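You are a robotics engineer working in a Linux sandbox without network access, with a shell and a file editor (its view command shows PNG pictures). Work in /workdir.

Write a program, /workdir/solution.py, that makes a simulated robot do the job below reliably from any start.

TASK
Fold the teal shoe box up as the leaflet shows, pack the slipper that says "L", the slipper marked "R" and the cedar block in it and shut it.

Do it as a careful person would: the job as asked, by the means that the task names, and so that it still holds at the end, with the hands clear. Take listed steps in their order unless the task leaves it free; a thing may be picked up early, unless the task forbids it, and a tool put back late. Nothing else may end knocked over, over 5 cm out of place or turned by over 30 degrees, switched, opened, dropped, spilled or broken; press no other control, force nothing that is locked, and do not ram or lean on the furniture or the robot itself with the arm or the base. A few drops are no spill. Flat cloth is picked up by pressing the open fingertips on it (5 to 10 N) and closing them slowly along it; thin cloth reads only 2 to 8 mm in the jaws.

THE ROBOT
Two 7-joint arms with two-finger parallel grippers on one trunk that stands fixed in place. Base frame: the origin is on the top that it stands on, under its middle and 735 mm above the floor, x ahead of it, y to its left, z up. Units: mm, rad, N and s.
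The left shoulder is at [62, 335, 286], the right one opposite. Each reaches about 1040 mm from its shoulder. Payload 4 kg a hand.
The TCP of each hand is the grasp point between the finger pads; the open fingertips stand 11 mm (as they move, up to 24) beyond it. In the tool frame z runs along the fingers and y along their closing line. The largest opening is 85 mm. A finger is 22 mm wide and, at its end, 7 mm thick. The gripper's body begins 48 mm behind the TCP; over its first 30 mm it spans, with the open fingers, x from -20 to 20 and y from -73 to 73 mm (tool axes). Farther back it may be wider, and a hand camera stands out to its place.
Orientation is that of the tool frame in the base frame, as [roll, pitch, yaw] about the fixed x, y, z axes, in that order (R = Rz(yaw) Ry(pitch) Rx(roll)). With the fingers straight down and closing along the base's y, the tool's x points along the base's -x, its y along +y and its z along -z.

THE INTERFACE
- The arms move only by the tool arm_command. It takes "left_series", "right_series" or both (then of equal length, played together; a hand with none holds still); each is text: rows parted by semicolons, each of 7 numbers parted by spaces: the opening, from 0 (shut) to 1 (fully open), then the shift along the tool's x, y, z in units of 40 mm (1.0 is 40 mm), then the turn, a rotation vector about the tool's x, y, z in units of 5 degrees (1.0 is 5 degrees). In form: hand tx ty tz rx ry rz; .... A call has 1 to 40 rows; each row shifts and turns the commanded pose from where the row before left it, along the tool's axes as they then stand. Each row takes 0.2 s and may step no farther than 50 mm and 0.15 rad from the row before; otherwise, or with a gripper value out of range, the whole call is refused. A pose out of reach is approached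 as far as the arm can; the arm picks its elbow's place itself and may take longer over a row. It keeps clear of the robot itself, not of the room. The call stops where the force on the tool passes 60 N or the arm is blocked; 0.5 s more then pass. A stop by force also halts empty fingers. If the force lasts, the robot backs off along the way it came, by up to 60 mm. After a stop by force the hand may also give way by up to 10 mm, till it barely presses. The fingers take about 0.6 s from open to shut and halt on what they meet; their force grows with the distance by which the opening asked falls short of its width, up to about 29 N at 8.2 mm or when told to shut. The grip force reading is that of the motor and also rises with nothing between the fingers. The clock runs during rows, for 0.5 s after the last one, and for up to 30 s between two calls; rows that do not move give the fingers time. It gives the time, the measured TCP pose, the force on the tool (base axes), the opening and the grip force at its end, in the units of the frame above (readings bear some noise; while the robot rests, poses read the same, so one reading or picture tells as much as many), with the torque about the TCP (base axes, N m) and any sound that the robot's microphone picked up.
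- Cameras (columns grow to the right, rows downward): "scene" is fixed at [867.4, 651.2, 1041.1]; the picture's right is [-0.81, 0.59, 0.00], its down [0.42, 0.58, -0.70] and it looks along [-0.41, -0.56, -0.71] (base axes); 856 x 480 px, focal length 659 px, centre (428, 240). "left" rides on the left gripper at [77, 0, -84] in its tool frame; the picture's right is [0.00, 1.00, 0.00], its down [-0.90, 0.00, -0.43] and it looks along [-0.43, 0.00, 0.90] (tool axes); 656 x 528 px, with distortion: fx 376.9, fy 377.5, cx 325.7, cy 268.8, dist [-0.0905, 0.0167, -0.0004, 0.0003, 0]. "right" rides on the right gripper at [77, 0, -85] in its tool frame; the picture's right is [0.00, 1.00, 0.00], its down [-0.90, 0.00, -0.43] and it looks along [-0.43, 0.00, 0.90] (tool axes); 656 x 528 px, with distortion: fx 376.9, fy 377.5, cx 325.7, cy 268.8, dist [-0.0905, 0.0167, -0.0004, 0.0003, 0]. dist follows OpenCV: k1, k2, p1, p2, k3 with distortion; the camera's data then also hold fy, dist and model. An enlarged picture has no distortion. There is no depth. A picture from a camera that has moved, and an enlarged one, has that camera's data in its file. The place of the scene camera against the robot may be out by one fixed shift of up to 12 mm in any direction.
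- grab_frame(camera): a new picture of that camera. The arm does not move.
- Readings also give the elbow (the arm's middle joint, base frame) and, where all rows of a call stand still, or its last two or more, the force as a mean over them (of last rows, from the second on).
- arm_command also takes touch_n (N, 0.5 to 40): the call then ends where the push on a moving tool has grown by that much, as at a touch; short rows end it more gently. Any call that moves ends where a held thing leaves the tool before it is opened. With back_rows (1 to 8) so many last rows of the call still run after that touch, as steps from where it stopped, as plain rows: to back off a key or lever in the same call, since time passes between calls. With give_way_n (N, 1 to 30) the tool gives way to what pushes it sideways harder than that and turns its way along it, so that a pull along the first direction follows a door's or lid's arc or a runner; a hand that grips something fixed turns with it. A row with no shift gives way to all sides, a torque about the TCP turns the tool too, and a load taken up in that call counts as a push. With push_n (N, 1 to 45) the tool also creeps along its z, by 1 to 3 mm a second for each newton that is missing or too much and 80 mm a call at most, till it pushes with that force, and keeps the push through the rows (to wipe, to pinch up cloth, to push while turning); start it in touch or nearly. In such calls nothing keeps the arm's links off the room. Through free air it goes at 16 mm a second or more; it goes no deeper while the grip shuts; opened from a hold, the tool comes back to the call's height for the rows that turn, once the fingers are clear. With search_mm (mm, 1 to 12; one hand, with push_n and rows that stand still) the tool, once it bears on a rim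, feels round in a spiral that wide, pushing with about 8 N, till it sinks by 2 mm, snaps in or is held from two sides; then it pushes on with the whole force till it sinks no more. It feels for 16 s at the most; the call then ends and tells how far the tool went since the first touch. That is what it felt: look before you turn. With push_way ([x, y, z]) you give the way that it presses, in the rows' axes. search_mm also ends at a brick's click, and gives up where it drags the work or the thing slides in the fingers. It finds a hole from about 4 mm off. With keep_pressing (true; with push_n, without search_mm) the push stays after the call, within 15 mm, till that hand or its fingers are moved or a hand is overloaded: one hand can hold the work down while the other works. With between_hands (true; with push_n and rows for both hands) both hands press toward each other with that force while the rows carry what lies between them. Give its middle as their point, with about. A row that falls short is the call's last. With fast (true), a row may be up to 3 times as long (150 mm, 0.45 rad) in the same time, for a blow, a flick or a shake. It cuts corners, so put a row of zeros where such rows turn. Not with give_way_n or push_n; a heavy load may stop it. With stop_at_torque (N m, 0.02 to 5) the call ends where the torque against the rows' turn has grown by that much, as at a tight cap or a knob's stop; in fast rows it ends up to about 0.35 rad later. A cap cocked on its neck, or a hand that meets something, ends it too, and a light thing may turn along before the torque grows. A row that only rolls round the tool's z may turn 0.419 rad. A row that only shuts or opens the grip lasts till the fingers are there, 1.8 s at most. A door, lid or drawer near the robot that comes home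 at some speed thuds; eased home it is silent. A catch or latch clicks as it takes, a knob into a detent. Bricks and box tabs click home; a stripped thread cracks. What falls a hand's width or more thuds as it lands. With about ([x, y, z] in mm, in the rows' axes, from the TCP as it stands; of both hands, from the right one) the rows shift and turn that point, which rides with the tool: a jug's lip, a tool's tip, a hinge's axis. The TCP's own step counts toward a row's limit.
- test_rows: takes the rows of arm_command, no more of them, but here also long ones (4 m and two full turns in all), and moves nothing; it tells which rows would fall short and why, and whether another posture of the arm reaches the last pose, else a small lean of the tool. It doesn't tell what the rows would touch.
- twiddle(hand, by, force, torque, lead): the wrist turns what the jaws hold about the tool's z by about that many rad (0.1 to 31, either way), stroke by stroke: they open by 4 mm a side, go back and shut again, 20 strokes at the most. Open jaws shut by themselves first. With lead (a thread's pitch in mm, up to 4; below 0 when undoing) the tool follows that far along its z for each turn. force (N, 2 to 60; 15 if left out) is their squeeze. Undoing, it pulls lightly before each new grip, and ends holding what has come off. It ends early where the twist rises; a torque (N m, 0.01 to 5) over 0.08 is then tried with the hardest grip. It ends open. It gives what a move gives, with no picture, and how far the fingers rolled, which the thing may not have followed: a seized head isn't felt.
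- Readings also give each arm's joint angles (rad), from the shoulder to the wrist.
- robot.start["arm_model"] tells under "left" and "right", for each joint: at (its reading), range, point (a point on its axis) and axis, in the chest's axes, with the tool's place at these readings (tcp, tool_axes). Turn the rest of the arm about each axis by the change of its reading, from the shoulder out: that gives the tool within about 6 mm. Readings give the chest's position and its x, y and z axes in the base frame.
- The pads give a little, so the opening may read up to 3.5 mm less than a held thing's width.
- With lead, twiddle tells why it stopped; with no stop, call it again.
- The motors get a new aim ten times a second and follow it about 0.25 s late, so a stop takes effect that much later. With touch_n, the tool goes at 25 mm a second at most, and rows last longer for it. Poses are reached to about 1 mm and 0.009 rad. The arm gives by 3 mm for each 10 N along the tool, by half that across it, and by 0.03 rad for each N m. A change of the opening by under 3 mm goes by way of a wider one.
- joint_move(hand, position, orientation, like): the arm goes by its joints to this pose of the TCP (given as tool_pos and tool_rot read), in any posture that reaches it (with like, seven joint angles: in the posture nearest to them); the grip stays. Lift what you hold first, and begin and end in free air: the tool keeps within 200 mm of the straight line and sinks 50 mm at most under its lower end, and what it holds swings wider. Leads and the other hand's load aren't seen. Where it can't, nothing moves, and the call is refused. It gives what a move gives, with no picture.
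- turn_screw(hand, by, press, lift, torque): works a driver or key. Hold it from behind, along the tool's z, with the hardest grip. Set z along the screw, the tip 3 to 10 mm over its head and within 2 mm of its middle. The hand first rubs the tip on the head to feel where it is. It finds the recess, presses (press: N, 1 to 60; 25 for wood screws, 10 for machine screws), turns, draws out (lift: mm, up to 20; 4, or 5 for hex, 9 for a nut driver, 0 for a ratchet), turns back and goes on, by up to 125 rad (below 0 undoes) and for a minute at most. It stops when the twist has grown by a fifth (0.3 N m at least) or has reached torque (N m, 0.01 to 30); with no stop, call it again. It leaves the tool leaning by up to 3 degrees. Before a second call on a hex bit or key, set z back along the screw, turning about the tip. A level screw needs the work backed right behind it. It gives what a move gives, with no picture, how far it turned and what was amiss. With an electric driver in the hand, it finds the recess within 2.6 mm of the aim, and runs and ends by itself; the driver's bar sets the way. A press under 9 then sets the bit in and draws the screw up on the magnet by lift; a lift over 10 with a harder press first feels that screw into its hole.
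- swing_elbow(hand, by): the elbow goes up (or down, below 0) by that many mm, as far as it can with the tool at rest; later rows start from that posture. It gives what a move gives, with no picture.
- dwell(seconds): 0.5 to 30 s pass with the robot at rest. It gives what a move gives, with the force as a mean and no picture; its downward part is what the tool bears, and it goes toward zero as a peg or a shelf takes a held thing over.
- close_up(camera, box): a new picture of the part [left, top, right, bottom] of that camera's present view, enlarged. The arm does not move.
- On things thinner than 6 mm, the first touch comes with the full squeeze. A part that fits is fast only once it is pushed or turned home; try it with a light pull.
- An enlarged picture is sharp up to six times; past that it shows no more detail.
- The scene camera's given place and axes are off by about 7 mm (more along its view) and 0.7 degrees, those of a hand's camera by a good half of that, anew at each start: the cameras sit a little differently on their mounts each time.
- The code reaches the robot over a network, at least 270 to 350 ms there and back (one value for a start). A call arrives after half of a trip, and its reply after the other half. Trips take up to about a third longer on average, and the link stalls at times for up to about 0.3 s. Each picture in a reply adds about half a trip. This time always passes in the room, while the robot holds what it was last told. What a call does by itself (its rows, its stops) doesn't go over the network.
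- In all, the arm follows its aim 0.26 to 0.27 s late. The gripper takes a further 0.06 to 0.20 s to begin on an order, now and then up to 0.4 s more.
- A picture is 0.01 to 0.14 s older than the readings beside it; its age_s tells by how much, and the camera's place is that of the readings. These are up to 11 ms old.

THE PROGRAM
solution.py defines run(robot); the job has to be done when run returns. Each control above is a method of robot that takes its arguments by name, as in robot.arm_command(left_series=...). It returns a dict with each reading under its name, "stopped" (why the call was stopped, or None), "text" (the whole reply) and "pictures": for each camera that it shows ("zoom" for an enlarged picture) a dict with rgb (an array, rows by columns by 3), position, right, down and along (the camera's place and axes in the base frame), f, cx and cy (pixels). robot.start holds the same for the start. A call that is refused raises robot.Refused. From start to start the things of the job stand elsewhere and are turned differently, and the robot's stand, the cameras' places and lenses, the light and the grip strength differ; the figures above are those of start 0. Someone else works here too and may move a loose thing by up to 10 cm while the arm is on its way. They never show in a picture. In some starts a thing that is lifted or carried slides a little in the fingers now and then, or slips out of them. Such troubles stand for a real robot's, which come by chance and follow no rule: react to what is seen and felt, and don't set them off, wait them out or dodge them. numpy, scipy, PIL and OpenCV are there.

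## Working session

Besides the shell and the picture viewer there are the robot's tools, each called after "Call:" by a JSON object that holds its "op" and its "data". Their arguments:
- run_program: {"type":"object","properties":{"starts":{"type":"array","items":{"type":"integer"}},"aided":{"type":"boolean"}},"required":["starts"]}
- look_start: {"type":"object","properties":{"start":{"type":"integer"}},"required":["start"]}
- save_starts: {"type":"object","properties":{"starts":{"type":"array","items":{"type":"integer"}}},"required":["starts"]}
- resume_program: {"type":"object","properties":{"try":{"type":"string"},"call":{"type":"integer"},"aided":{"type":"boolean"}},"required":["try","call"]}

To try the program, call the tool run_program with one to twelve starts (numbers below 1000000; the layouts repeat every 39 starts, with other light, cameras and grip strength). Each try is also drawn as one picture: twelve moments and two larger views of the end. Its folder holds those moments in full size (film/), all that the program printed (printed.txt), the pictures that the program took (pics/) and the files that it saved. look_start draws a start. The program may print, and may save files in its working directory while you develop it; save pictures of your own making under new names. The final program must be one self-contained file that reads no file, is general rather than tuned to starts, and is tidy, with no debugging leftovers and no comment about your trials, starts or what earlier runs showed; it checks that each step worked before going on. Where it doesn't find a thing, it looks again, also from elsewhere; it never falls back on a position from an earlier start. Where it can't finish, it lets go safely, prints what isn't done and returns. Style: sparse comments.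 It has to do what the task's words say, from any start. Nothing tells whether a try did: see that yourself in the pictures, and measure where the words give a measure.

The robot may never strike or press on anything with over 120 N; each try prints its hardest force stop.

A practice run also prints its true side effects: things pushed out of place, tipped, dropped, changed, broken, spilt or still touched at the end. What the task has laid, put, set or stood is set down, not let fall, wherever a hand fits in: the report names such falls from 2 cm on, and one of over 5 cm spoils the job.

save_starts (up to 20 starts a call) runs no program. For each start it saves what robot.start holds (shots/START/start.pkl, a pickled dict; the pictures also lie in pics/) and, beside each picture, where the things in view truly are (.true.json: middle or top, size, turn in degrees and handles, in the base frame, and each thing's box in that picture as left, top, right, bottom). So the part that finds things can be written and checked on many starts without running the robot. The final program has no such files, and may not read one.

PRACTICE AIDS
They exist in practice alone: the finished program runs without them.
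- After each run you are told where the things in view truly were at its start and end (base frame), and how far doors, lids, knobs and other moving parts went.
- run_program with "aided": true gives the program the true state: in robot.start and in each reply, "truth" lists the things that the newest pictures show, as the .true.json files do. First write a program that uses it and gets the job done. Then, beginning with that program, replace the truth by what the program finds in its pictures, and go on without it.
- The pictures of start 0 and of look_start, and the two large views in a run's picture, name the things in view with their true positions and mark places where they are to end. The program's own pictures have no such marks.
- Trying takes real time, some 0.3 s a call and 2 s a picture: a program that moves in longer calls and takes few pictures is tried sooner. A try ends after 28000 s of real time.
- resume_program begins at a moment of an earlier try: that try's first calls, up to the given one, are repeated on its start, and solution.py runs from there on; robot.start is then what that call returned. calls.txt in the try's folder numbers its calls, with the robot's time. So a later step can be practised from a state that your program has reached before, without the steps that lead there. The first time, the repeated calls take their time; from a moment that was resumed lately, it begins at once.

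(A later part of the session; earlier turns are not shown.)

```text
truly, parts that move: teal shoe box left front ear turns from 90 (shut) to 0 (open) degrees: -0 at the start, -78.8 to 167.6 on the way, 89.6 at the end; teal shoe box left wall top turns from 90 (shut) to 0 (open) degrees: 0 at the start, 0 to 155.8 on the way, 94.8 at the end; teal shoe box left outer wall turns from 90 (shut) to 0 (open) degrees: 0 at the start, 0 to 90 on the way, 89.6 at the end; teal shoe box left inner wall turns from 90 (shut) to 0 (open) degrees: 0 at the start, 0 to 108.7 on the way, 84.7 at the end; teal shoe box front wall turns from 90 (shut) to 0 (open) degrees: 0 at the start, 0 to 162.3 on the way, 89.5 at the end; teal shoe box left back ear turns from 90 (shut) to 0 (open) degrees: 0 at the start, 0 to 170 on the way, 89.6 at the end; teal shoe box back wall turns from 90 (shut) to 0 (open) degrees: -0 at the start, -0.4 to 90.9 on the way, 87.6 at the end; teal shoe box left lid wing turns from 90 (shut) to 0 (open) degrees: 0 at the start, 0 to 93.8 on the way, 89.2 at the end
The box is folded, packed and shut.

start 158: the program ran to its end; ended at 776 s after 339 calls; force stops 0; side effects: none; picture: runs/076_start158/film.png
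truly, at the start (base frame, mm): teal shoe box middle [270.0, 136.0, 2.0], turned 84.0 degrees; slipper middle [215.0, 577.0, 25.0], turned -160.0 degrees; teal shoe box inside top [266.0, 136.0, 3.0], turned 84.0 degrees; slipper middle [184.0, 666.0, 25.0], turned -163.0 degrees; cedar block middle [72.0, 577.0, 17.0], turned 113.0 degrees; teal shoe box left front ear middle [365.0, -13.0, 2.0], turned to -0.0 degrees (shut 90.0, open 0.0); teal shoe box front wall middle [380.0, 124.0, 2.0], turned to 0.0 degrees (shut 90.0, open 0.0); white work board middle [157.0, 607.0, 4.0], turned 109.0 degrees; teal shoe box left outer wall middle [255.0, -9.0, 2.0], turned to 0.0 degrees (shut 90.0, open 0.0); teal shoe box left wall top middle [251.0, -48.0, 2.0], turned to 0.0 degrees (shut 90.0, open 0.0); teal shoe box left inner wall middle [247.0, -87.0, 2.0], turned to 0.0 degrees (shut 90.0, open 0.0); teal shoe box left back ear middle [147.0, 9.0, 2.0], turned to 0.0 degrees (shut 90.0, open 0.0); teal shoe box right front ear middle [393.0, 263.0, 2.0], turned to -0.0 degrees (shut 90.0, open 0.0); teal shoe box back wall middle [160.0, 147.0, 2.0], turned to -0.0 degrees (shut 90.0, open 0.0); teal shoe box right outer wall middle [285.0, 280.0, 2.0], turned to 0.0 degrees (shut 90.0, open 0.0)
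truly, at the end (base frame, mm): teal shoe box right wall top middle [322.0, 43.0, 74.0], turned to 94.7 degrees (shut 90.0, open 0.0); teal shoe box right lid wing middle [319.0, 35.0, 44.0], turned to 89.1 degrees (shut 90.0, open 0.0); teal shoe box right front ear middle [363.0, 47.0, 37.0], turned to 89.6 degrees (shut 90.0, open 0.0); teal shoe box right outer wall middle [322.0, 46.0, 38.0], turned to 89.6 degrees (shut 90.0, open 0.0); teal shoe box right inner wall middle [322.0, 39.0, 38.0], turned to 84.8 degrees (shut 90.0, open 0.0); teal shoe box lid middle [327.0, -62.0, 72.0], turned to 94.1 degrees (shut 90.0, open 0.0); teal shoe box left wall top middle [342.0, -167.0, 74.0], turned to 94.8 degrees (shut 90.0, open 0.0); teal shoe box front wall middle [406.0, -55.0, 38.0], turned to 89.1 degrees (shut 90.0, open 0.0); teal shoe box tuck flap middle [401.0, -55.0, 37.0], turned to 85.3 degrees (shut 90.0, open 0.0); teal shoe box left lid wing middle [337.0, -160.0, 44.0], turned to 88.6 degrees (shut 90.0, open 0.0); teal shoe box left inner wall middle [341.0, -163.0, 38.0], turned to 85.2 degrees (shut 90.0, open 0.0); teal shoe box left outer wall middle [342.0, -170.0, 38.0], turned to 89.7 degrees (shut 90.0, open 0.0); teal shoe box left front ear middle [382.0, -163.0, 37.0], turned to 89.6 degrees (shut 90.0, open 0.0); teal shoe box back wall middle [257.0, -69.0, 38.0], turned to 87.7 degrees (shut 90.0, open 0.0)
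truly, parts that move: teal shoe box left front ear turns from 90 (shut) to 0 (open) degrees: -0 at the start, -78.8 to 167.5 on the way, 89.6 at the end; teal shoe box front wall turns from 90 (shut) to 0 (open) degrees: 0 at the start, 0 to 162.4 on the way, 89.1 at the end; teal shoe box left outer wall turns from 90 (shut) to 0 (open) degrees: 0 at the start, 0 to 90.3 on the way, 89.7 at the end; teal shoe box left wall top turns from 90 (shut) to 0 (open) degrees: 0 at the start, 0 to 155.9 on the way, 94.8 at the end; teal shoe box left inner wall turns from 90 (shut) to 0 (open) degrees: 0 at the start, 0 to 99.9 on the way, 85.2 at the end; teal shoe box left back ear turns from 90 (shut) to 0 (open) degrees: 0 at the start, 0 to 170.5 on the way, 89.6 at the end; teal shoe box right front ear turns from 90 (shut) to 0 (open) degrees: -0 at the start, -78.8 to 167.5 on the way, 89.6 at the end; teal shoe box back wall turns from 90 (shut) to 0 (open) degrees: -0 at the start, -0.3 to 91.8 on the way, 87.7 at the end
The box is folded, packed and shut.

start 160: the program ran to its end; ended at 804 s after 355 calls; force stops 0; side effects: none; picture: runs/076_start160/film.png
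truly, at the start (base frame, mm): teal shoe box middle [256.0, 116.0, 2.0], turned 109.0 degrees; slipper middle [267.0, 625.0, 25.0], turned -74.0 degrees; teal shoe box inside top [252.0, 115.0, 3.0], turned 109.0 degrees; slipper middle [177.0, 601.0, 25.0], turned -77.0 degrees; cedar block middle [257.0, 483.0, 17.0], turned -161.0 degrees; teal shoe box left front ear middle [404.0, 20.0, 2.0], turned to -0.0 degrees (shut 90.0, open 0.0); teal shoe box left outer wall middle [303.0, -21.0, 2.0], turned to 0.0 degrees (shut 90.0, open 0.0); teal shoe box front wall middle [360.0, 152.0, 2.0], turned to 0.0 degrees (shut 90.0, open 0.0); teal shoe box left wall top middle [316.0, -59.0, 2.0], turned to 0.0 degrees (shut 90.0, open 0.0); teal shoe box left inner wall middle [329.0, -96.0, 2.0], turned to 0.0 degrees (shut 90.0, open 0.0); teal shoe box left back ear middle [198.0, -51.0, 2.0], turned to 0.0 degrees (shut 90.0, open 0.0); teal shoe box back wall middle [151.0, 80.0, 2.0], turned to -0.0 degrees (shut 90.0, open 0.0); teal shoe box right front ear middle [314.0, 283.0, 2.0], turned to -0.0 degrees (shut 90.0, open 0.0); teal shoe box right outer wall middle [208.0, 253.0, 2.0], turned to 0.0 degrees (shut 90.0, open 0.0); white work board middle [234.0, 570.0, 4.0], turned -165.0 degrees; teal shoe box right wall top middle [195.0, 291.0, 2.0], turned to 0.0 degrees (shut 90.0, open 0.0)
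truly, at the end (base frame, mm): teal shoe box right wall top middle [320.0, 45.0, 74.0], turned to 94.8 degrees (shut 90.0, open 0.0); teal shoe box right lid wing middle [317.0, 36.0, 44.0], turned to 89.2 degrees (shut 90.0, open 0.0); teal shoe box right front ear middle [361.0, 48.0, 37.0], turned to 89.6 degrees (shut 90.0, open 0.0); teal shoe box right outer wall middle [320.0, 48.0, 38.0], turned to 89.6 degrees (shut 90.0, open 0.0); teal shoe box right inner wall middle [321.0, 41.0, 38.0], turned to 84.7 degrees (shut 90.0, open 0.0); teal shoe box left wall top middle [338.0, -165.0, 74.0], turned to 94.8 degrees (shut 90.0, open 0.0); teal shoe box lid middle [324.0, -61.0, 72.0], turned to 94.2 degrees (shut 90.0, open 0.0); teal shoe box left lid wing middle [333.0, -158.0, 44.0], turned to 89.2 degrees (shut 90.0, open 0.0); teal shoe box front wall middle [403.0, -54.0, 38.0], turned to 89.2 degrees (shut 90.0, open 0.0); teal shoe box tuck flap middle [398.0, -55.0, 37.0], turned to 85.2 degrees (shut 90.0, open 0.0); teal shoe box left inner wall middle [337.0, -161.0, 38.0], turned to 84.7 degrees (shut 90.0, open 0.0); teal shoe box left outer wall middle [338.0, -168.0, 38.0], turned to 89.6 degrees (shut 90.0, open 0.0); teal shoe box left front ear middle [378.0, -162.0, 37.0], turned to 89.6 degrees (shut 90.0, open 0.0); teal shoe box back wall middle [254.0, -67.0, 38.0], turned to 87.6 degrees (shut 90.0, open 0.0)
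truly, parts that move: teal shoe box left front ear turns from 90 (shut) to 0 (open) degrees: -0 at the start, -78.8 to 168 on the way, 89.6 at the end; teal shoe box left outer wall turns from 90 (shut) to 0 (open) degrees: 0 at the start, 0 to 90 on the way, 89.6 at the end; teal shoe box front wall turns from 90 (shut) to 0 (open) degrees: 0 at the start, 0 to 162.4 on the way, 89.2 at the end; teal shoe box left wall top turns from 90 (shut) to 0 (open) degrees: 0 at the start, 0 to 155.2 on the way, 94.8 at the end; teal shoe box left inner wall turns from 90 (shut) to 0 (open) degrees: 0 at the start, 0 to 99.9 on the way, 84.7 at the end; teal shoe box left back ear turns from 90 (shut) to 0 (open) degrees: 0 at the start, 0 to 171.1 on the way, 89.6 at the end; teal shoe box back wall turns from 90 (shut) to 0 (open) degrees: -0 at the start, -0.4 to 91.8 on the way, 87.6 at the end; teal shoe box right front ear turns from 90 (shut) to 0 (open) degrees: -0 at the start, -78.8 to 166.9 on the way, 89.6 at the end
The box is folded, packed and shut.

start 161: the program ran to its end; ended at 772 s after 337 calls; force stops 0; side effects: none; picture: runs/076_start161/film.png
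truly, at the start (base frame, mm): teal shoe box middle [336.0, 134.0, 2.0], turned 119.0 degrees; slipper middle [321.0, 599.0, 25.0], turned -111.0 degrees; teal shoe box inside top [333.0, 132.0, 3.0], turned 119.0 degrees; slipper middle [235.0, 634.0, 25.0], turned -114.0 degrees; cedar block middle [227.0, 492.0, 17.0], turned 162.0 degrees; teal shoe box left outer wall middle [406.0, 6.0, 2.0], turned to 0.0 degrees (shut 90.0, open 0.0); white work board middle [261.0, 575.0, 4.0], turned 158.0 degrees; teal shoe box left wall top middle [425.0, -29.0, 2.0], turned to 0.0 degrees (shut 90.0, open 0.0); teal shoe box left back ear middle [307.0, -40.0, 2.0], turned to 0.0 degrees (shut 90.0, open 0.0); teal shoe box left inner wall middle [443.0, -63.0, 2.0], turned to 0.0 degrees (shut 90.0, open 0.0); teal shoe box left front ear middle [499.0, 64.0, 2.0], turned to -0.0 degrees (shut 90.0, open 0.0); teal shoe box back wall middle [239.0, 81.0, 2.0], turned to -0.0 degrees (shut 90.0, open 0.0); teal shoe box front wall middle [433.0, 187.0, 2.0], turned to 0.0 degrees (shut 90.0, open 0.0); teal shoe box left lid wing middle [202.0, -81.0, 2.0], turned to 0.0 degrees (shut 90.0, open 0.0); teal shoe box lid middle [144.0, 29.0, 2.0], turned to 0.0 degrees (shut 90.0, open 0.0); teal shoe box right outer wall middle [267.0, 261.0, 2.0], turned to 0.0 degrees (shut 90.0, open 0.0)
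truly, at the end (base frame, mm): teal shoe box right wall top middle [324.0, 45.0, 74.0], turned to 94.7 degrees (shut 90.0, open 0.0); teal shoe box right lid wing middle [320.0, 37.0, 44.0], turned to 89.1 degrees (shut 90.0, open 0.0); teal shoe box right front ear middle [364.0, 49.0, 37.0], turned to 89.6 degrees (shut 90.0, open 0.0); teal shoe box right outer wall middle [324.0, 49.0, 38.0], turned to 89.6 degrees (shut 90.0, open 0.0); teal shoe box right inner wall middle [324.0, 42.0, 38.0], turned to 84.8 degrees (shut 90.0, open 0.0); teal shoe box left wall top middle [341.0, -164.0, 74.0], turned to 94.7 degrees (shut 90.0, open 0.0); teal shoe box lid middle [328.0, -60.0, 72.0], turned to 94.5 degrees (shut 90.0, open 0.0); teal shoe box front wall middle [407.0, -53.0, 38.0], turned to 89.4 degrees (shut 90.0, open 0.0); teal shoe box left lid wing middle [336.0, -157.0, 44.0], turned to 89.2 degrees (shut 90.0, open 0.0); teal shoe box tuck flap middle [401.0, -54.0, 37.0], turned to 84.8 degrees (shut 90.0, open 0.0); teal shoe box left inner wall middle [341.0, -160.0, 38.0], turned to 84.7 degrees (shut 90.0, open 0.0); teal shoe box left outer wall middle [341.0, -168.0, 38.0], turned to 89.6 degrees (shut 90.0, open 0.0); teal shoe box left front ear middle [381.0, -161.0, 37.0], turned to 89.6 degrees (shut 90.0, open 0.0); teal shoe box back wall middle [257.0, -65.0, 38.0], turned to 87.3 degrees (shut 90.0, open 0.0)
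truly, parts that move: teal shoe box left outer wall turns from 90 (shut) to 0 (open) degrees: 0 at the start, 0 to 90.3 on the way, 89.6 at the end; teal shoe box left wall top turns from 90 (shut) to 0 (open) degrees: 0 at the start, 0 to 151.7 on the way, 94.7 at the end; teal shoe box left back ear turns from 90 (shut) to 0 (open) degrees: 0 at the start, 0 to 169.2 on the way, 89.6 at the end; teal shoe box left inner wall turns from 90 (shut) to 0 (open) degrees: 0 at the start, 0 to 103.5 on the way, 84.7 at the end; teal shoe box left front ear turns from 90 (shut) to 0 (open) degrees: -0 at the start, -78.8 to 167.4 on the way, 89.6 at the end; teal shoe box back wall turns from 90 (shut) to 0 (open) degrees: -0 at the start, -0.3 to 91.1 on the way, 87.3 at the end; teal shoe box front wall turns from 90 (shut) to 0 (open) degrees: 0 at the start, 0 to 162.4 on the way, 89.4 at the end; teal shoe box left lid wing turns from 90 (shut) to 0 (open) degrees: 0 at the start, 0 to 93.9 on the way, 89.2 at the end
The box is folded, packed and shut.

start 163: the program ran to its end; ended at 735 s after 324 calls; force stops 0; side effects: none; picture: runs/076_start163/film.png
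truly, at the start (base frame, mm): teal shoe box middle [371.0, -261.0, 2.0], turned 97.0 degrees; slipper middle [265.0, 204.0, 25.0], turned 31.0 degrees; teal shoe box inside top [367.0, -261.0, 3.0], turned 97.0 degrees; slipper middle [312.0, 123.0, 25.0], turned 28.0 degrees; cedar block middle [405.0, 231.0, 17.0], turned -56.0 degrees; teal shoe box front wall middle [481.0, -247.0, 2.0], turned to 0.0 degrees (shut 90.0, open 0.0); teal shoe box right front ear middle [463.0, -110.0, 2.0], turned to -0.0 degrees (shut 90.0, open 0.0); teal shoe box left front ear middle [496.0, -385.0, 2.0], turned to -0.0 degrees (shut 90.0, open 0.0); teal shoe box right outer wall middle [353.0, -117.0, 2.0], turned to 0.0 degrees (shut 90.0, open 0.0); teal shoe box left outer wall middle [389.0, -405.0, 2.0], turned to 0.0 degrees (shut 90.0, open 0.0); teal shoe box right wall top middle [349.0, -77.0, 2.0], turned to 0.0 degrees (shut 90.0, open 0.0); teal shoe box left wall top middle [394.0, -444.0, 2.0], turned to 0.0 degrees (shut 90.0, open 0.0); teal shoe box back wall middle [261.0, -274.0, 2.0], turned to -0.0 degrees (shut 90.0, open 0.0); white work board middle [327.0, 186.0, 4.0], turned -60.0 degrees; teal shoe box right inner wall middle [344.0, -38.0, 2.0], turned to 0.0 degrees (shut 90.0, open 0.0); teal shoe box left inner wall middle [398.0, -483.0, 2.0], turned to 0.0 degrees (shut 90.0, open 0.0)
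truly, at the end (base frame, mm): teal shoe box right wall top middle [323.0, 1.0, 74.0], turned to 94.7 degrees (shut 90.0, open 0.0); teal shoe box left wall top middle [342.0, -209.0, 74.0], turned to 94.8 degrees (shut 90.0, open 0.0); teal shoe box right lid wing middle [319.0, -7.0, 44.0], turned to 88.3 degrees (shut 90.0, open 0.0); teal shoe box left lid wing middle [337.0, -202.0, 44.0], turned to 89.2 degrees (shut 90.0, open 0.0); teal shoe box right front ear middle [363.0, 4.0, 37.0], turned to 89.6 degrees (shut 90.0, open 0.0); teal shoe box left front ear middle [382.0, -205.0, 37.0], turned to 89.6 degrees (shut 90.0, open 0.0); teal shoe box right outer wall middle [322.0, 4.0, 38.0], turned to 89.7 degrees (shut 90.0, open 0.0); teal shoe box left outer wall middle [342.0, -212.0, 38.0], turned to 89.6 degrees (shut 90.0, open 0.0); teal shoe box right inner wall middle [323.0, -3.0, 38.0], turned to 85.6 degrees (shut 90.0, open 0.0); teal shoe box left inner wall middle [341.0, -205.0, 38.0], turned to 84.7 degrees (shut 90.0, open 0.0); teal shoe box lid middle [327.0, -105.0, 72.0], turned to 94.4 degrees (shut 90.0, open 0.0); teal shoe box front wall middle [406.0, -97.0, 38.0], turned to 89.1 degrees (shut 90.0, open 0.0); teal shoe box tuck flap middle [401.0, -98.0, 37.0], turned to 85.0 degrees (shut 90.0, open 0.0); white work board middle [327.0, 186.0, 4.0], turned -60.0 degrees; teal shoe box back wall middle [257.0, -111.0, 38.0], turned to 87.4 degrees (shut 90.0, open 0.0)
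truly, parts that move: teal shoe box front wall turns from 90 (shut) to 0 (open) degrees: 0 at the start, 0 to 162.1 on the way, 89.1 at the end; teal shoe box right front ear turns from 90 (shut) to 0 (open) degrees: -0 at the start, -78.9 to 166.9 on the way, 89.6 at the end; teal shoe box left front ear turns from 90 (shut) to 0 (open) degrees: -0 at the start, -78.8 to 167.2 on the way, 89.6 at the end; teal shoe box right outer wall turns from 90 (shut) to 0 (open) degrees: 0 at the start, 0 to 90.3 on the way, 89.7 at the end; teal shoe box left outer wall turns from 90 (shut) to 0 (open) degrees: 0 at the start, 0 to 90.3 on the way, 89.6 at the end; teal shoe box right wall top turns from 90 (shut) to 0 (open) degrees: 0 at the start, 0 to 156.3 on the way, 94.7 at the end; teal shoe box left wall top turns from 90 (shut) to 0 (open) degrees: 0 at the start, 0 to 156.2 on the way, 94.8 at the end; teal shoe box back wall turns from 90 (shut) to 0 (open) degrees: -0 at the start, -0.2 to 91.8 on the way, 87.4 at the end
The box is folded, packed and shut.

start 164: the program ran to its end; ended at 742 s after 323 calls; force stops 0; side effects: none; picture: runs/076_start164/film.png
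truly, at the start (base frame, mm): teal shoe box middle [299.0, -83.0, 2.0], turned 81.0 degrees; slipper middle [334.0, 324.0, 25.0], turned 178.0 degrees; teal shoe box inside top [295.0, -82.0, 3.0], turned 81.0 degrees; slipper middle [338.0, 418.0, 25.0], turned 175.0 degrees; cedar block middle [201.0, 378.0, 17.0], turned 91.0 degrees; teal shoe box right front ear middle [428.0, 38.0, 2.0], turned to -0.0 degrees (shut 90.0, open 0.0); teal shoe box right outer wall middle [321.0, 61.0, 2.0], turned to 0.0 degrees (shut 90.0, open 0.0); teal shoe box front wall middle [408.0, -99.0, 2.0], turned to 0.0 degrees (shut 90.0, open 0.0); teal shoe box right wall top middle [327.0, 100.0, 2.0], turned to 0.0 degrees (shut 90.0, open 0.0); teal shoe box right inner wall middle [333.0, 139.0, 2.0], turned to 0.0 degrees (shut 90.0, open 0.0); teal shoe box right back ear middle [212.0, 71.0, 2.0], turned to 0.0 degrees (shut 90.0, open 0.0); teal shoe box back wall middle [189.0, -66.0, 2.0], turned to -0.0 degrees (shut 90.0, open 0.0); white work board middle [291.0, 373.0, 4.0], turned 87.0 degrees; teal shoe box left front ear middle [386.0, -236.0, 2.0], turned to -0.0 degrees (shut 90.0, open 0.0); teal shoe box left outer wall middle [277.0, -226.0, 2.0], turned to 0.0 degrees (shut 90.0, open 0.0); teal shoe box left wall top middle [271.0, -265.0, 2.0], turned to 0.0 degrees (shut 90.0, open 0.0)
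truly, at the end (base frame, mm): teal shoe box left wall top middle [313.0, -107.0, 74.0], turned to 94.7 degrees (shut 90.0, open 0.0); teal shoe box right wall top middle [310.0, 103.0, 74.0], turned to 94.8 degrees (shut 90.0, open 0.0); teal shoe box left lid wing middle [308.0, -100.0, 44.0], turned to 88.9 degrees (shut 90.0, open 0.0); teal shoe box right lid wing middle [306.0, 95.0, 44.0], turned to 88.6 degrees (shut 90.0, open 0.0); teal shoe box left front ear middle [354.0, -107.0, 38.0], turned to 89.6 degrees (shut 90.0, open 0.0); teal shoe box right front ear middle [351.0, 104.0, 38.0], turned to 89.6 degrees (shut 90.0, open 0.0); teal shoe box left outer wall middle [313.0, -111.0, 38.0], turned to 89.6 degrees (shut 90.0, open 0.0); teal shoe box right outer wall middle [310.0, 106.0, 38.0], turned to 89.7 degrees (shut 90.0, open 0.0); teal shoe box left inner wall middle [313.0, -104.0, 38.0], turned to 85.0 degrees (shut 90.0, open 0.0); teal shoe box right inner wall middle [310.0, 100.0, 38.0], turned to 85.3 degrees (shut 90.0, open 0.0); teal shoe box lid middle [306.0, -2.0, 72.0], turned to 94.6 degrees (shut 90.0, open 0.0); teal shoe box front wall middle [386.0, -1.0, 38.0], turned to 88.7 degrees (shut 90.0, open 0.0); teal shoe box tuck flap middle [380.0, -1.0, 37.0], turned to 84.7 degrees (shut 90.0, open 0.0); teal shoe box back wall middle [236.0, -3.0, 38.0], turned to 87.2 degrees (shut 90.0, open 0.0); white work board middle [291.0, 373.0, 4.0], turned 87.0 degrees
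truly, parts that move: teal shoe box right front ear turns from 90 (shut) to 0 (open) degrees: -0 at the start, -78.8 to 166.6 on the way, 89.6 at the end; teal shoe box right outer wall turns from 90 (shut) to 0 (open) degrees: 0 at the start, 0 to 90.2 on the way, 89.7 at the end; teal shoe box front wall turns from 90 (shut) to 0 (open) degrees: 0 at the start, 0 to 162 on the way, 88.7 at the end; teal shoe box right wall top turns from 90 (shut) to 0 (open) degrees: 0 at the start, 0 to 150.1 on the way, 94.8 at the end; teal shoe box right inner wall turns from 90 (shut) to 0 (open) degrees: 0 at the start, 0 to 102.1 on the way, 85.3 at the end; teal shoe box right back ear turns from 90 (shut) to 0 (open) degrees: 0 at the start, 0 to 169.6 on the way, 89.6 at the end; teal shoe box back wall turns from 90 (shut) to 0 (open) degrees: -0 at the start, -0.1 to 91.8 on the way, 87.2 at the end; teal shoe box left front ear turns from 90 (shut) to 0 (open) degrees: -0 at the start, -78.8 to 167.4 on the way, 89.6 at the end
The box is folded, packed and shut.

start 165: the program ran to its end; ended at 776 s after 327 calls; force stops 0; side effects: none; picture: runs/076_start165/film.png
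truly, at the start (base frame, mm): teal shoe box middle [295.0, -249.0, 2.0], turned 119.0 degrees; slipper middle [278.0, 313.0, 25.0], turned -27.0 degrees; teal shoe box inside top [292.0, -251.0, 3.0], turned 119.0 degrees; slipper middle [235.0, 230.0, 25.0], turned -30.0 degrees; cedar block middle [376.0, 209.0, 17.0], turned -114.0 degrees; teal shoe box front wall middle [391.0, -195.0, 2.0], turned to 0.0 degrees (shut 90.0, open 0.0); teal shoe box right front ear middle [322.0, -74.0, 2.0], turned to -0.0 degrees (shut 90.0, open 0.0); white work board middle [296.0, 251.0, 4.0], turned -118.0 degrees; teal shoe box left front ear middle [458.0, -316.0, 2.0], turned to -0.0 degrees (shut 90.0, open 0.0); teal shoe box right outer wall middle [224.0, -122.0, 2.0], turned to 0.0 degrees (shut 90.0, open 0.0); teal shoe box left outer wall middle [366.0, -375.0, 2.0], turned to 0.0 degrees (shut 90.0, open 0.0); teal shoe box right wall top middle [204.0, -88.0, 2.0], turned to 0.0 degrees (shut 90.0, open 0.0); teal shoe box left wall top middle [386.0, -410.0, 2.0], turned to 0.0 degrees (shut 90.0, open 0.0); teal shoe box right inner wall middle [185.0, -53.0, 2.0], turned to 0.0 degrees (shut 90.0, open 0.0); teal shoe box back wall middle [199.0, -303.0, 2.0], turned to -0.0 degrees (shut 90.0, open 0.0); teal shoe box left inner wall middle [405.0, -444.0, 2.0], turned to 0.0 degrees (shut 90.0, open 0.0)
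truly, at the end (base frame, mm): teal shoe box left wall top middle [324.0, -150.0, 74.0], turned to 94.8 degrees (shut 90.0, open 0.0); teal shoe box right wall top middle [303.0, 59.0, 74.0], turned to 94.8 degrees (shut 90.0, open 0.0); teal shoe box left lid wing middle [319.0, -143.0, 44.0], turned to 89.0 degrees (shut 90.0, open 0.0); teal shoe box right lid wing middle [299.0, 51.0, 44.0], turned to 88.6 degrees (shut 90.0, open 0.0); teal shoe box left front ear middle [365.0, -146.0, 38.0], turned to 89.6 degrees (shut 90.0, open 0.0); teal shoe box right front ear middle [344.0, 63.0, 38.0], turned to 89.6 degrees (shut 90.0, open 0.0); teal shoe box left outer wall middle [325.0, -154.0, 38.0], turned to 89.6 degrees (shut 90.0, open 0.0); teal shoe box right outer wall middle [303.0, 62.0, 38.0], turned to 89.7 degrees (shut 90.0, open 0.0); teal shoe box left inner wall middle [324.0, -147.0, 38.0], turned to 84.8 degrees (shut 90.0, open 0.0); teal shoe box right inner wall middle [304.0, 56.0, 38.0], turned to 85.2 degrees (shut 90.0, open 0.0); teal shoe box lid middle [308.0, -46.0, 72.0], turned to 94.9 degrees (shut 90.0, open 0.0); teal shoe box front wall middle [388.0, -38.0, 38.0], turned to 88.7 degrees (shut 90.0, open 0.0); teal shoe box tuck flap middle [382.0, -39.0, 37.0], turned to 84.4 degrees (shut 90.0, open 0.0); white work board middle [296.0, 251.0, 4.0], turned -118.0 degrees; teal shoe box back wall middle [238.0, -53.0, 38.0], turned to 86.9 degrees (shut 90.0, open 0.0)
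truly, parts that move: teal shoe box front wall turns from 90 (shut) to 0 (open) degrees: 0 at the start, 0 to 162 on the way, 88.7 at the end; teal shoe box right front ear turns from 90 (shut) to 0 (open) degrees: -0 at the start, -78.8 to 165.2 on the way, 89.6 at the end; teal shoe box left front ear turns from 90 (shut) to 0 (open) degrees: -0 at the start, -78.8 to 167.8 on the way, 89.6 at the end; teal shoe box right outer wall turns from 90 (shut) to 0 (open) degrees: 0 at the start, -0.1 to 90.3 on the way, 89.7 at the end; teal shoe box left outer wall turns from 90 (shut) to 0 (open) degrees: 0 at the start, -0.1 to 89.8 on the way, 89.6 at the end; teal shoe box right wall top turns from 90 (shut) to 0 (open) degrees: 0 at the start, 0 to 156.1 on the way, 94.8 at the end; teal shoe box left wall top turns from 90 (shut) to 0 (open) degrees: 0 at the start, 0 to 155.7 on the way, 94.8 at the end; teal shoe box right inner wall turns from 90 (shut) to 0 (open) degrees: 0 at the start, 0 to 99.7 on the way, 85.2 at the end
The box is folded, packed and shut.

start 167: the program ran to its end; ended at 844 s after 357 calls; force stops 0; side effects: none; picture: runs/076_start167/film.png
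truly, at the start (base frame, mm): teal shoe box middle [313.0, -247.0, 2.0], turned 72.0 degrees; slipper middle [253.0, 327.0, 25.0], turned 5.0 degrees; teal shoe box inside top [309.0, -245.0, 3.0], turned 72.0 degrees; slipper middle [259.0, 234.0, 25.0], turned 2.0 degrees; cedar block middle [391.0, 290.0, 17.0], turned -82.0 degrees; teal shoe box right front ear middle [459.0, -148.0, 2.0], turned to -0.0 degrees (shut 90.0, open 0.0); teal shoe box right outer wall middle [357.0, -109.0, 2.0], turned to 0.0 degrees (shut 90.0, open 0.0); teal shoe box right wall top middle [369.0, -71.0, 2.0], turned to 0.0 degrees (shut 90.0, open 0.0); teal shoe box front wall middle [418.0, -280.0, 2.0], turned to 0.0 degrees (shut 90.0, open 0.0); teal shoe box right inner wall middle [381.0, -33.0, 2.0], turned to 0.0 degrees (shut 90.0, open 0.0); white work board middle [301.0, 284.0, 4.0], turned -86.0 degrees; teal shoe box right back ear middle [251.0, -81.0, 2.0], turned to 0.0 degrees (shut 90.0, open 0.0); teal shoe box back wall middle [207.0, -213.0, 2.0], turned to -0.0 degrees (shut 90.0, open 0.0); teal shoe box left front ear middle [374.0, -412.0, 2.0], turned to -0.0 degrees (shut 90.0, open 0.0); teal shoe box left outer wall middle [268.0, -385.0, 2.0], turned to 0.0 degrees (shut 90.0, open 0.0); teal shoe box right lid wing middle [140.0, -60.0, 2.0], turned to 0.0 degrees (shut 90.0, open 0.0)
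truly, at the end (base frame, mm): teal shoe box left wall top middle [312.0, -108.0, 74.0], turned to 94.8 degrees (shut 90.0, open 0.0); teal shoe box right wall top middle [311.0, 103.0, 74.0], turned to 94.8 degrees (shut 90.0, open 0.0); teal shoe box left lid wing middle [308.0, -100.0, 44.0], turned to 88.2 degrees (shut 90.0, open 0.0); teal shoe box right lid wing middle [307.0, 95.0, 44.0], turned to 88.2 degrees (shut 90.0, open 0.0); teal shoe box left front ear middle [353.0, -107.0, 37.0], turned to 89.6 degrees (shut 90.0, open 0.0); teal shoe box right front ear middle [352.0, 103.0, 37.0], turned to 89.6 degrees (shut 90.0, open 0.0); teal shoe box left outer wall middle [312.0, -111.0, 38.0], turned to 89.7 degrees (shut 90.0, open 0.0); teal shoe box right outer wall middle [311.0, 106.0, 38.0], turned to 89.7 degrees (shut 90.0, open 0.0); teal shoe box left inner wall middle [312.0, -104.0, 38.0], turned to 85.6 degrees (shut 90.0, open 0.0); teal shoe box right inner wall middle [311.0, 100.0, 38.0], turned to 85.5 degrees (shut 90.0, open 0.0); teal shoe box lid middle [307.0, -2.0, 72.0], turned to 94.4 degrees (shut 90.0, open 0.0); teal shoe box front wall middle [386.0, -2.0, 38.0], turned to 89.0 degrees (shut 90.0, open 0.0); teal shoe box tuck flap middle [381.0, -2.0, 37.0], turned to 84.9 degrees (shut 90.0, open 0.0); white work board middle [301.0, 284.0, 4.0], turned -86.0 degrees; teal shoe box back wall middle [236.0, -3.0, 38.0], turned to 87.4 degrees (shut 90.0, open 0.0)
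truly, parts that move: teal shoe box right front ear turns from 90 (shut) to 0 (open) degrees: -0 at the start, -78.8 to 166.9 on the way, 89.6 at the end; teal shoe box right outer wall turns from 90 (shut) to 0 (open) degrees: 0 at the start, 0 to 90.2 on the way, 89.7 at the end; teal shoe box right wall top turns from 90 (shut) to 0 (open) degrees: 0 at the start, 0 to 156.1 on the way, 94.8 at the end; teal shoe box front wall turns from 90 (shut) to 0 (open) degrees: 0 at the start, 0 to 162.3 on the way, 89 at the end; teal shoe box right inner wall turns from 90 (shut) to 0 (open) degrees: 0 at the start, 0 to 99.9 on the way, 85.5 at the end; teal shoe box right back ear turns from 90 (shut) to 0 (open) degrees: 0 at the start, 0 to 170.9 on the way, 89.6 at the end; teal shoe box back wall turns from 90 (shut) to 0 (open) degrees: -0 at the start, -0.3 to 91.8 on the way, 87.4 at the end; teal shoe box left front ear turns from 90 (shut) to 0 (open) degrees: -0 at the start, -78.8 to 167 on the way, 89.6 at the end
slipper R: a hand met something on its way down
The box is folded, packed and shut.

start 168: the program ran to its end; ended at 715 s after 324 calls; force stops 0; side effects: none; picture: runs/076_start168/film.png
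truly, at the start (base frame, mm): teal shoe box middle [318.0, -258.0, 2.0], turned 99.0 degrees; slipper middle [271.0, 266.0, 25.0], turned 17.0 degrees; teal shoe box inside top [314.0, -258.0, 3.0], turned 99.0 degrees; slipper middle [297.0, 176.0, 25.0], turned 14.0 degrees; cedar block middle [413.0, 259.0, 17.0], turned -70.0 degrees; white work board middle [327.0, 234.0, 4.0], turned -74.0 degrees; teal shoe box front wall middle [427.0, -241.0, 2.0], turned to 0.0 degrees (shut 90.0, open 0.0); teal shoe box left front ear middle [447.0, -378.0, 2.0], turned to -0.0 degrees (shut 90.0, open 0.0); teal shoe box right front ear middle [405.0, -104.0, 2.0], turned to -0.0 degrees (shut 90.0, open 0.0); teal shoe box left outer wall middle [340.0, -401.0, 2.0], turned to 0.0 degrees (shut 90.0, open 0.0); teal shoe box right outer wall middle [296.0, -114.0, 2.0], turned to 0.0 degrees (shut 90.0, open 0.0); teal shoe box right inner wall middle [284.0, -36.0, 2.0], turned to 0.0 degrees (shut 90.0, open 0.0); teal shoe box left wall top middle [346.0, -440.0, 2.0], turned to 0.0 degrees (shut 90.0, open 0.0); teal shoe box right wall top middle [290.0, -75.0, 2.0], turned to 0.0 degrees (shut 90.0, open 0.0); teal shoe box left inner wall middle [352.0, -479.0, 2.0], turned to 0.0 degrees (shut 90.0, open 0.0); teal shoe box back wall middle [209.0, -275.0, 2.0], turned to -0.0 degrees (shut 90.0, open 0.0)
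truly, at the end (base frame, mm): teal shoe box right wall top middle [328.0, 4.0, 74.0], turned to 94.8 degrees (shut 90.0, open 0.0); teal shoe box left wall top middle [343.0, -206.0, 74.0], turned to 94.7 degrees (shut 90.0, open 0.0); teal shoe box right lid wing middle [324.0, -4.0, 44.0], turned to 89.2 degrees (shut 90.0, open 0.0); teal shoe box left lid wing middle [338.0, -199.0, 44.0], turned to 88.8 degrees (shut 90.0, open 0.0); teal shoe box right front ear middle [369.0, 7.0, 37.0], turned to 89.6 degrees (shut 90.0, open 0.0); teal shoe box right outer wall middle [328.0, 7.0, 38.0], turned to 89.6 degrees (shut 90.0, open 0.0); teal shoe box left front ear middle [384.0, -203.0, 37.0], turned to 89.6 degrees (shut 90.0, open 0.0); teal shoe box left outer wall middle [344.0, -209.0, 38.0], turned to 89.6 degrees (shut 90.0, open 0.0); teal shoe box right inner wall middle [329.0, 0.0, 38.0], turned to 84.7 degrees (shut 90.0, open 0.0); teal shoe box left inner wall middle [343.0, -202.0, 38.0], turned to 85.1 degrees (shut 90.0, open 0.0); teal shoe box lid middle [330.0, -101.0, 72.0], turned to 95.3 degrees (shut 90.0, open 0.0); teal shoe box front wall middle [410.0, -95.0, 38.0], turned to 89.5 degrees (shut 90.0, open 0.0); teal shoe box tuck flap middle [404.0, -96.0, 37.0], turned to 84.0 degrees (shut 90.0, open 0.0); teal shoe box back wall middle [260.0, -106.0, 38.0], turned to 86.5 degrees (shut 90.0, open 0.0); white work board middle [327.0, 234.0, 4.0], turned -74.0 degrees
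truly, parts that move: teal shoe box front wall turns from 90 (shut) to 0 (open) degrees: 0 at the start, 0 to 162.2 on the way, 89.5 at the end; teal shoe box left front ear turns from 90 (shut) to 0 (open) degrees: -0 at the start, -78.8 to 167.4 on the way, 89.6 at the end; teal shoe box right front ear turns from 90 (shut) to 0 (open) degrees: -0 at the start, -78.8 to 167.3 on the way, 89.6 at the end; teal shoe box left outer wall turns from 90 (shut) to 0 (open) degrees: 0 at the start, 0 to 89.9 on the way, 89.6 at the end; teal shoe box right outer wall turns from 90 (shut) to 0 (open) degrees: 0 at the start, 0 to 90 on the way, 89.6 at the end; teal shoe box right inner wall turns from 90 (shut) to 0 (open) degrees: 0 at the start, 0 to 106.8 on the way, 84.7 at the end; teal shoe box left wall top turns from 90 (shut) to 0 (open) degrees: 0 at the start, 0 to 156.2 on the way, 94.7 at the end; teal shoe box right wall top turns from 90 (shut) to 0 (open) degrees: 0 at the start, 0 to 156.2 on the way, 94.8 at the end
The box is folded, packed and shut.

start 172: the program ran to its end; ended at 761 s after 331 calls; force stops 0; side effects: none; picture: runs/076_start172/film.png
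truly, at the start (base frame, mm): teal shoe box middle [365.0, -222.0, 2.0], turned 110.0 degrees; slipper middle [254.0, 200.0, 25.0], turned 54.0 degrees; teal shoe box inside top [361.0, -223.0, 3.0], turned 110.0 degrees; slipper middle [329.0, 144.0, 25.0], turned 51.0 degrees; cedar block middle [373.0, 280.0, 17.0], turned -33.0 degrees; white work board middle [319.0, 208.0, 4.0], turned -37.0 degrees; teal shoe box front wall middle [468.0, -184.0, 2.0], turned to 0.0 degrees (shut 90.0, open 0.0); teal shoe box right front ear middle [419.0, -54.0, 2.0], turned to -0.0 degrees (shut 90.0, open 0.0); teal shoe box right outer wall middle [314.0, -85.0, 2.0], turned to 0.0 degrees (shut 90.0, open 0.0); teal shoe box left front ear middle [515.0, -314.0, 2.0], turned to -0.0 degrees (shut 90.0, open 0.0); teal shoe box left outer wall middle [415.0, -358.0, 2.0], turned to 0.0 degrees (shut 90.0, open 0.0); teal shoe box back wall middle [261.0, -260.0, 2.0], turned to -0.0 degrees (shut 90.0, open 0.0); teal shoe box right wall top middle [301.0, -48.0, 2.0], turned to 0.0 degrees (shut 90.0, open 0.0); teal shoe box left wall top middle [428.0, -395.0, 2.0], turned to 0.0 degrees (shut 90.0, open 0.0); teal shoe box right back ear middle [214.0, -129.0, 2.0], turned to 0.0 degrees (shut 90.0, open 0.0); teal shoe box right inner wall middle [287.0, -11.0, 2.0], turned to 0.0 degrees (shut 90.0, open 0.0)
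truly, at the end (base frame, mm): teal shoe box left wall top middle [343.0, -240.0, 74.0], turned to 94.8 degrees (shut 90.0, open 0.0); teal shoe box right wall top middle [323.0, -31.0, 74.0], turned to 94.7 degrees (shut 90.0, open 0.0); teal shoe box left lid wing middle [339.0, -233.0, 44.0], turned to 89.2 degrees (shut 90.0, open 0.0); teal shoe box right lid wing middle [320.0, -39.0, 44.0], turned to 89.0 degrees (shut 90.0, open 0.0); teal shoe box left front ear middle [383.0, -236.0, 37.0], turned to 89.6 degrees (shut 90.0, open 0.0); teal shoe box right front ear middle [363.0, -27.0, 37.0], turned to 89.6 degrees (shut 90.0, open 0.0); teal shoe box left outer wall middle [343.0, -244.0, 38.0], turned to 89.6 degrees (shut 90.0, open 0.0); teal shoe box right outer wall middle [322.0, -28.0, 38.0], turned to 89.6 degrees (shut 90.0, open 0.0); teal shoe box left inner wall middle [343.0, -236.0, 38.0], turned to 84.7 degrees (shut 90.0, open 0.0); teal shoe box right inner wall middle [323.0, -35.0, 38.0], turned to 85.0 degrees (shut 90.0, open 0.0); teal shoe box lid middle [329.0, -136.0, 72.0], turned to 93.8 degrees (shut 90.0, open 0.0); teal shoe box front wall middle [407.0, -128.0, 38.0], turned to 89.3 degrees (shut 90.0, open 0.0); teal shoe box tuck flap middle [402.0, -129.0, 37.0], turned to 85.5 degrees (shut 90.0, open 0.0); teal shoe box back wall middle [258.0, -143.0, 38.0], turned to 88.0 degrees (shut 90.0, open 0.0); white work board middle [319.0, 208.0, 4.0], turned -37.0 degrees
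truly, parts that move: teal shoe box front wall turns from 90 (shut) to 0 (open) degrees: 0 at the start, 0 to 162 on the way, 89.3 at the end; teal shoe box right front ear turns from 90 (shut) to 0 (open) degrees: -0 at the start, -78.8 to 167.2 on the way, 89.6 at the end; teal shoe box right outer wall turns from 90 (shut) to 0 (open) degrees: 0 at the start, 0 to 90.3 on the way, 89.6 at the end; teal shoe box left front ear turns from 90 (shut) to 0 (open) degrees: -0 at the start, -78.8 to 167.5 on the way, 89.6 at the end; teal shoe box left outer wall turns from 90 (shut) to 0 (open) degrees: 0 at the start, 0 to 90 on the way, 89.6 at the end; teal shoe box back wall turns from 90 (shut) to 0 (open) degrees: -0 at the start, -0.4 to 91.3 on the way, 88 at the end; teal shoe box right wall top turns from 90 (shut) to 0 (open) degrees: 0 at the start, 0 to 155.9 on the way, 94.7 at the end; teal shoe box left wall top turns from 90 (shut) to 0 (open) degrees: 0 at the start, 0 to 155.9 on the way, 94.8 at the end
The box is folded, packed and shut.
```

```bash
cd /workdir && ls && wc -l src/*.py && cat mk.py && grep -n "FLAP_DEPTH" src/*.py; awk 'length>130 {print FILENAME": "FNR": "length}' src/*.py; ls old
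```

```text
F.sh
K.sh
L.sh
P.sh
S.sh
T.sh
X.sh
chk.py
dev
ed.py
fake.py
fitk.py
last.sh
mk.py
mont.py
off.py
old
pics
rect.py
replay.py
runs
shots
solution.py
src
start0
tab.py
top.py
  167 src/a_core.py
  198 src/b_arm.py
   98 src/c_blank.py
  182 src/d_see.py
  158 src/e_plan.py
  314 src/f_bench.py
  807 src/g_steps.py
   79 src/h_main.py
 2003 total
"""mk.py [RUN CALL] [extra.py...]: builds the development solution.py; mk.py final: the plain one."""
import sys,glob,pickle,os
os.chdir('/workdir'); a=sys.argv[1:]
src=''.join(open(f).read() for f in sorted(glob.glob('src/*.py')))
if a[:1]!=['final']:
    extra=[x for x in a if x.endswith('.py')]; a=[x for x in a if x not in extra]; res=None
    if a:
        d=glob.glob(f'runs/{int(a[0]):03d}_*'+(f't{a[2]}' if a[2:] else ''))[0]; S=pickle.load(open(d+'/snaps.pkl','rb')); res=(int(a[1]),S[int(a[1])]); print(d)
    src+=f'\nRESUME = {res!r}\n'+open('dev/wrap.py').read()+''.join(open(x).read() for x in extra)
open('solution.py','w').write(src); compile(src,'s','exec')
src/c_blank.py:6:EAR_CREASE, WING_CREASE, LID_DEPTH, FLAP_DEPTH = 105.0, 97.5, 145.0, 70.0
src/f_bench.py: 292: 134
src/g_steps.py: 255: 131
src/g_steps.py: 339: 138
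src/g_steps.py: 345: 135
src/g_steps.py: 540: 134
src/g_steps.py: 661: 131
src/g_steps.py: 715: 133
src1
src2
src3
src4
src5
src6
```

```bash
cd /workdir && ls -d runs/076_* && for d in runs/076_*; do echo "== $d"; cat $d/printed.txt | head -20; done
```

```text
runs/076_start120
runs/076_start156
runs/076_start157
runs/076_start158
runs/076_start160
runs/076_start161
runs/076_start163
runs/076_start164
runs/076_start165
runs/076_start167
runs/076_start168
runs/076_start172
== runs/076_start120
The box is folded, packed and shut.
== runs/076_start156
The box is folded, packed and shut.
== runs/076_start157
The box is folded, packed and shut.
== runs/076_start158
The box is folded, packed and shut.
== runs/076_start160
The box is folded, packed and shut.
== runs/076_start161
The box is folded, packed and shut.
== runs/076_start163
The box is folded, packed and shut.
== runs/076_start164
The box is folded, packed and shut.
== runs/076_start165
The box is folded, packed and shut.
== runs/076_start167
slipper R: a hand met something on its way down
The box is folded, packed and shut.
== runs/076_start168
The box is folded, packed and shut.
== runs/076_start172
The box is folded, packed and shut.
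```

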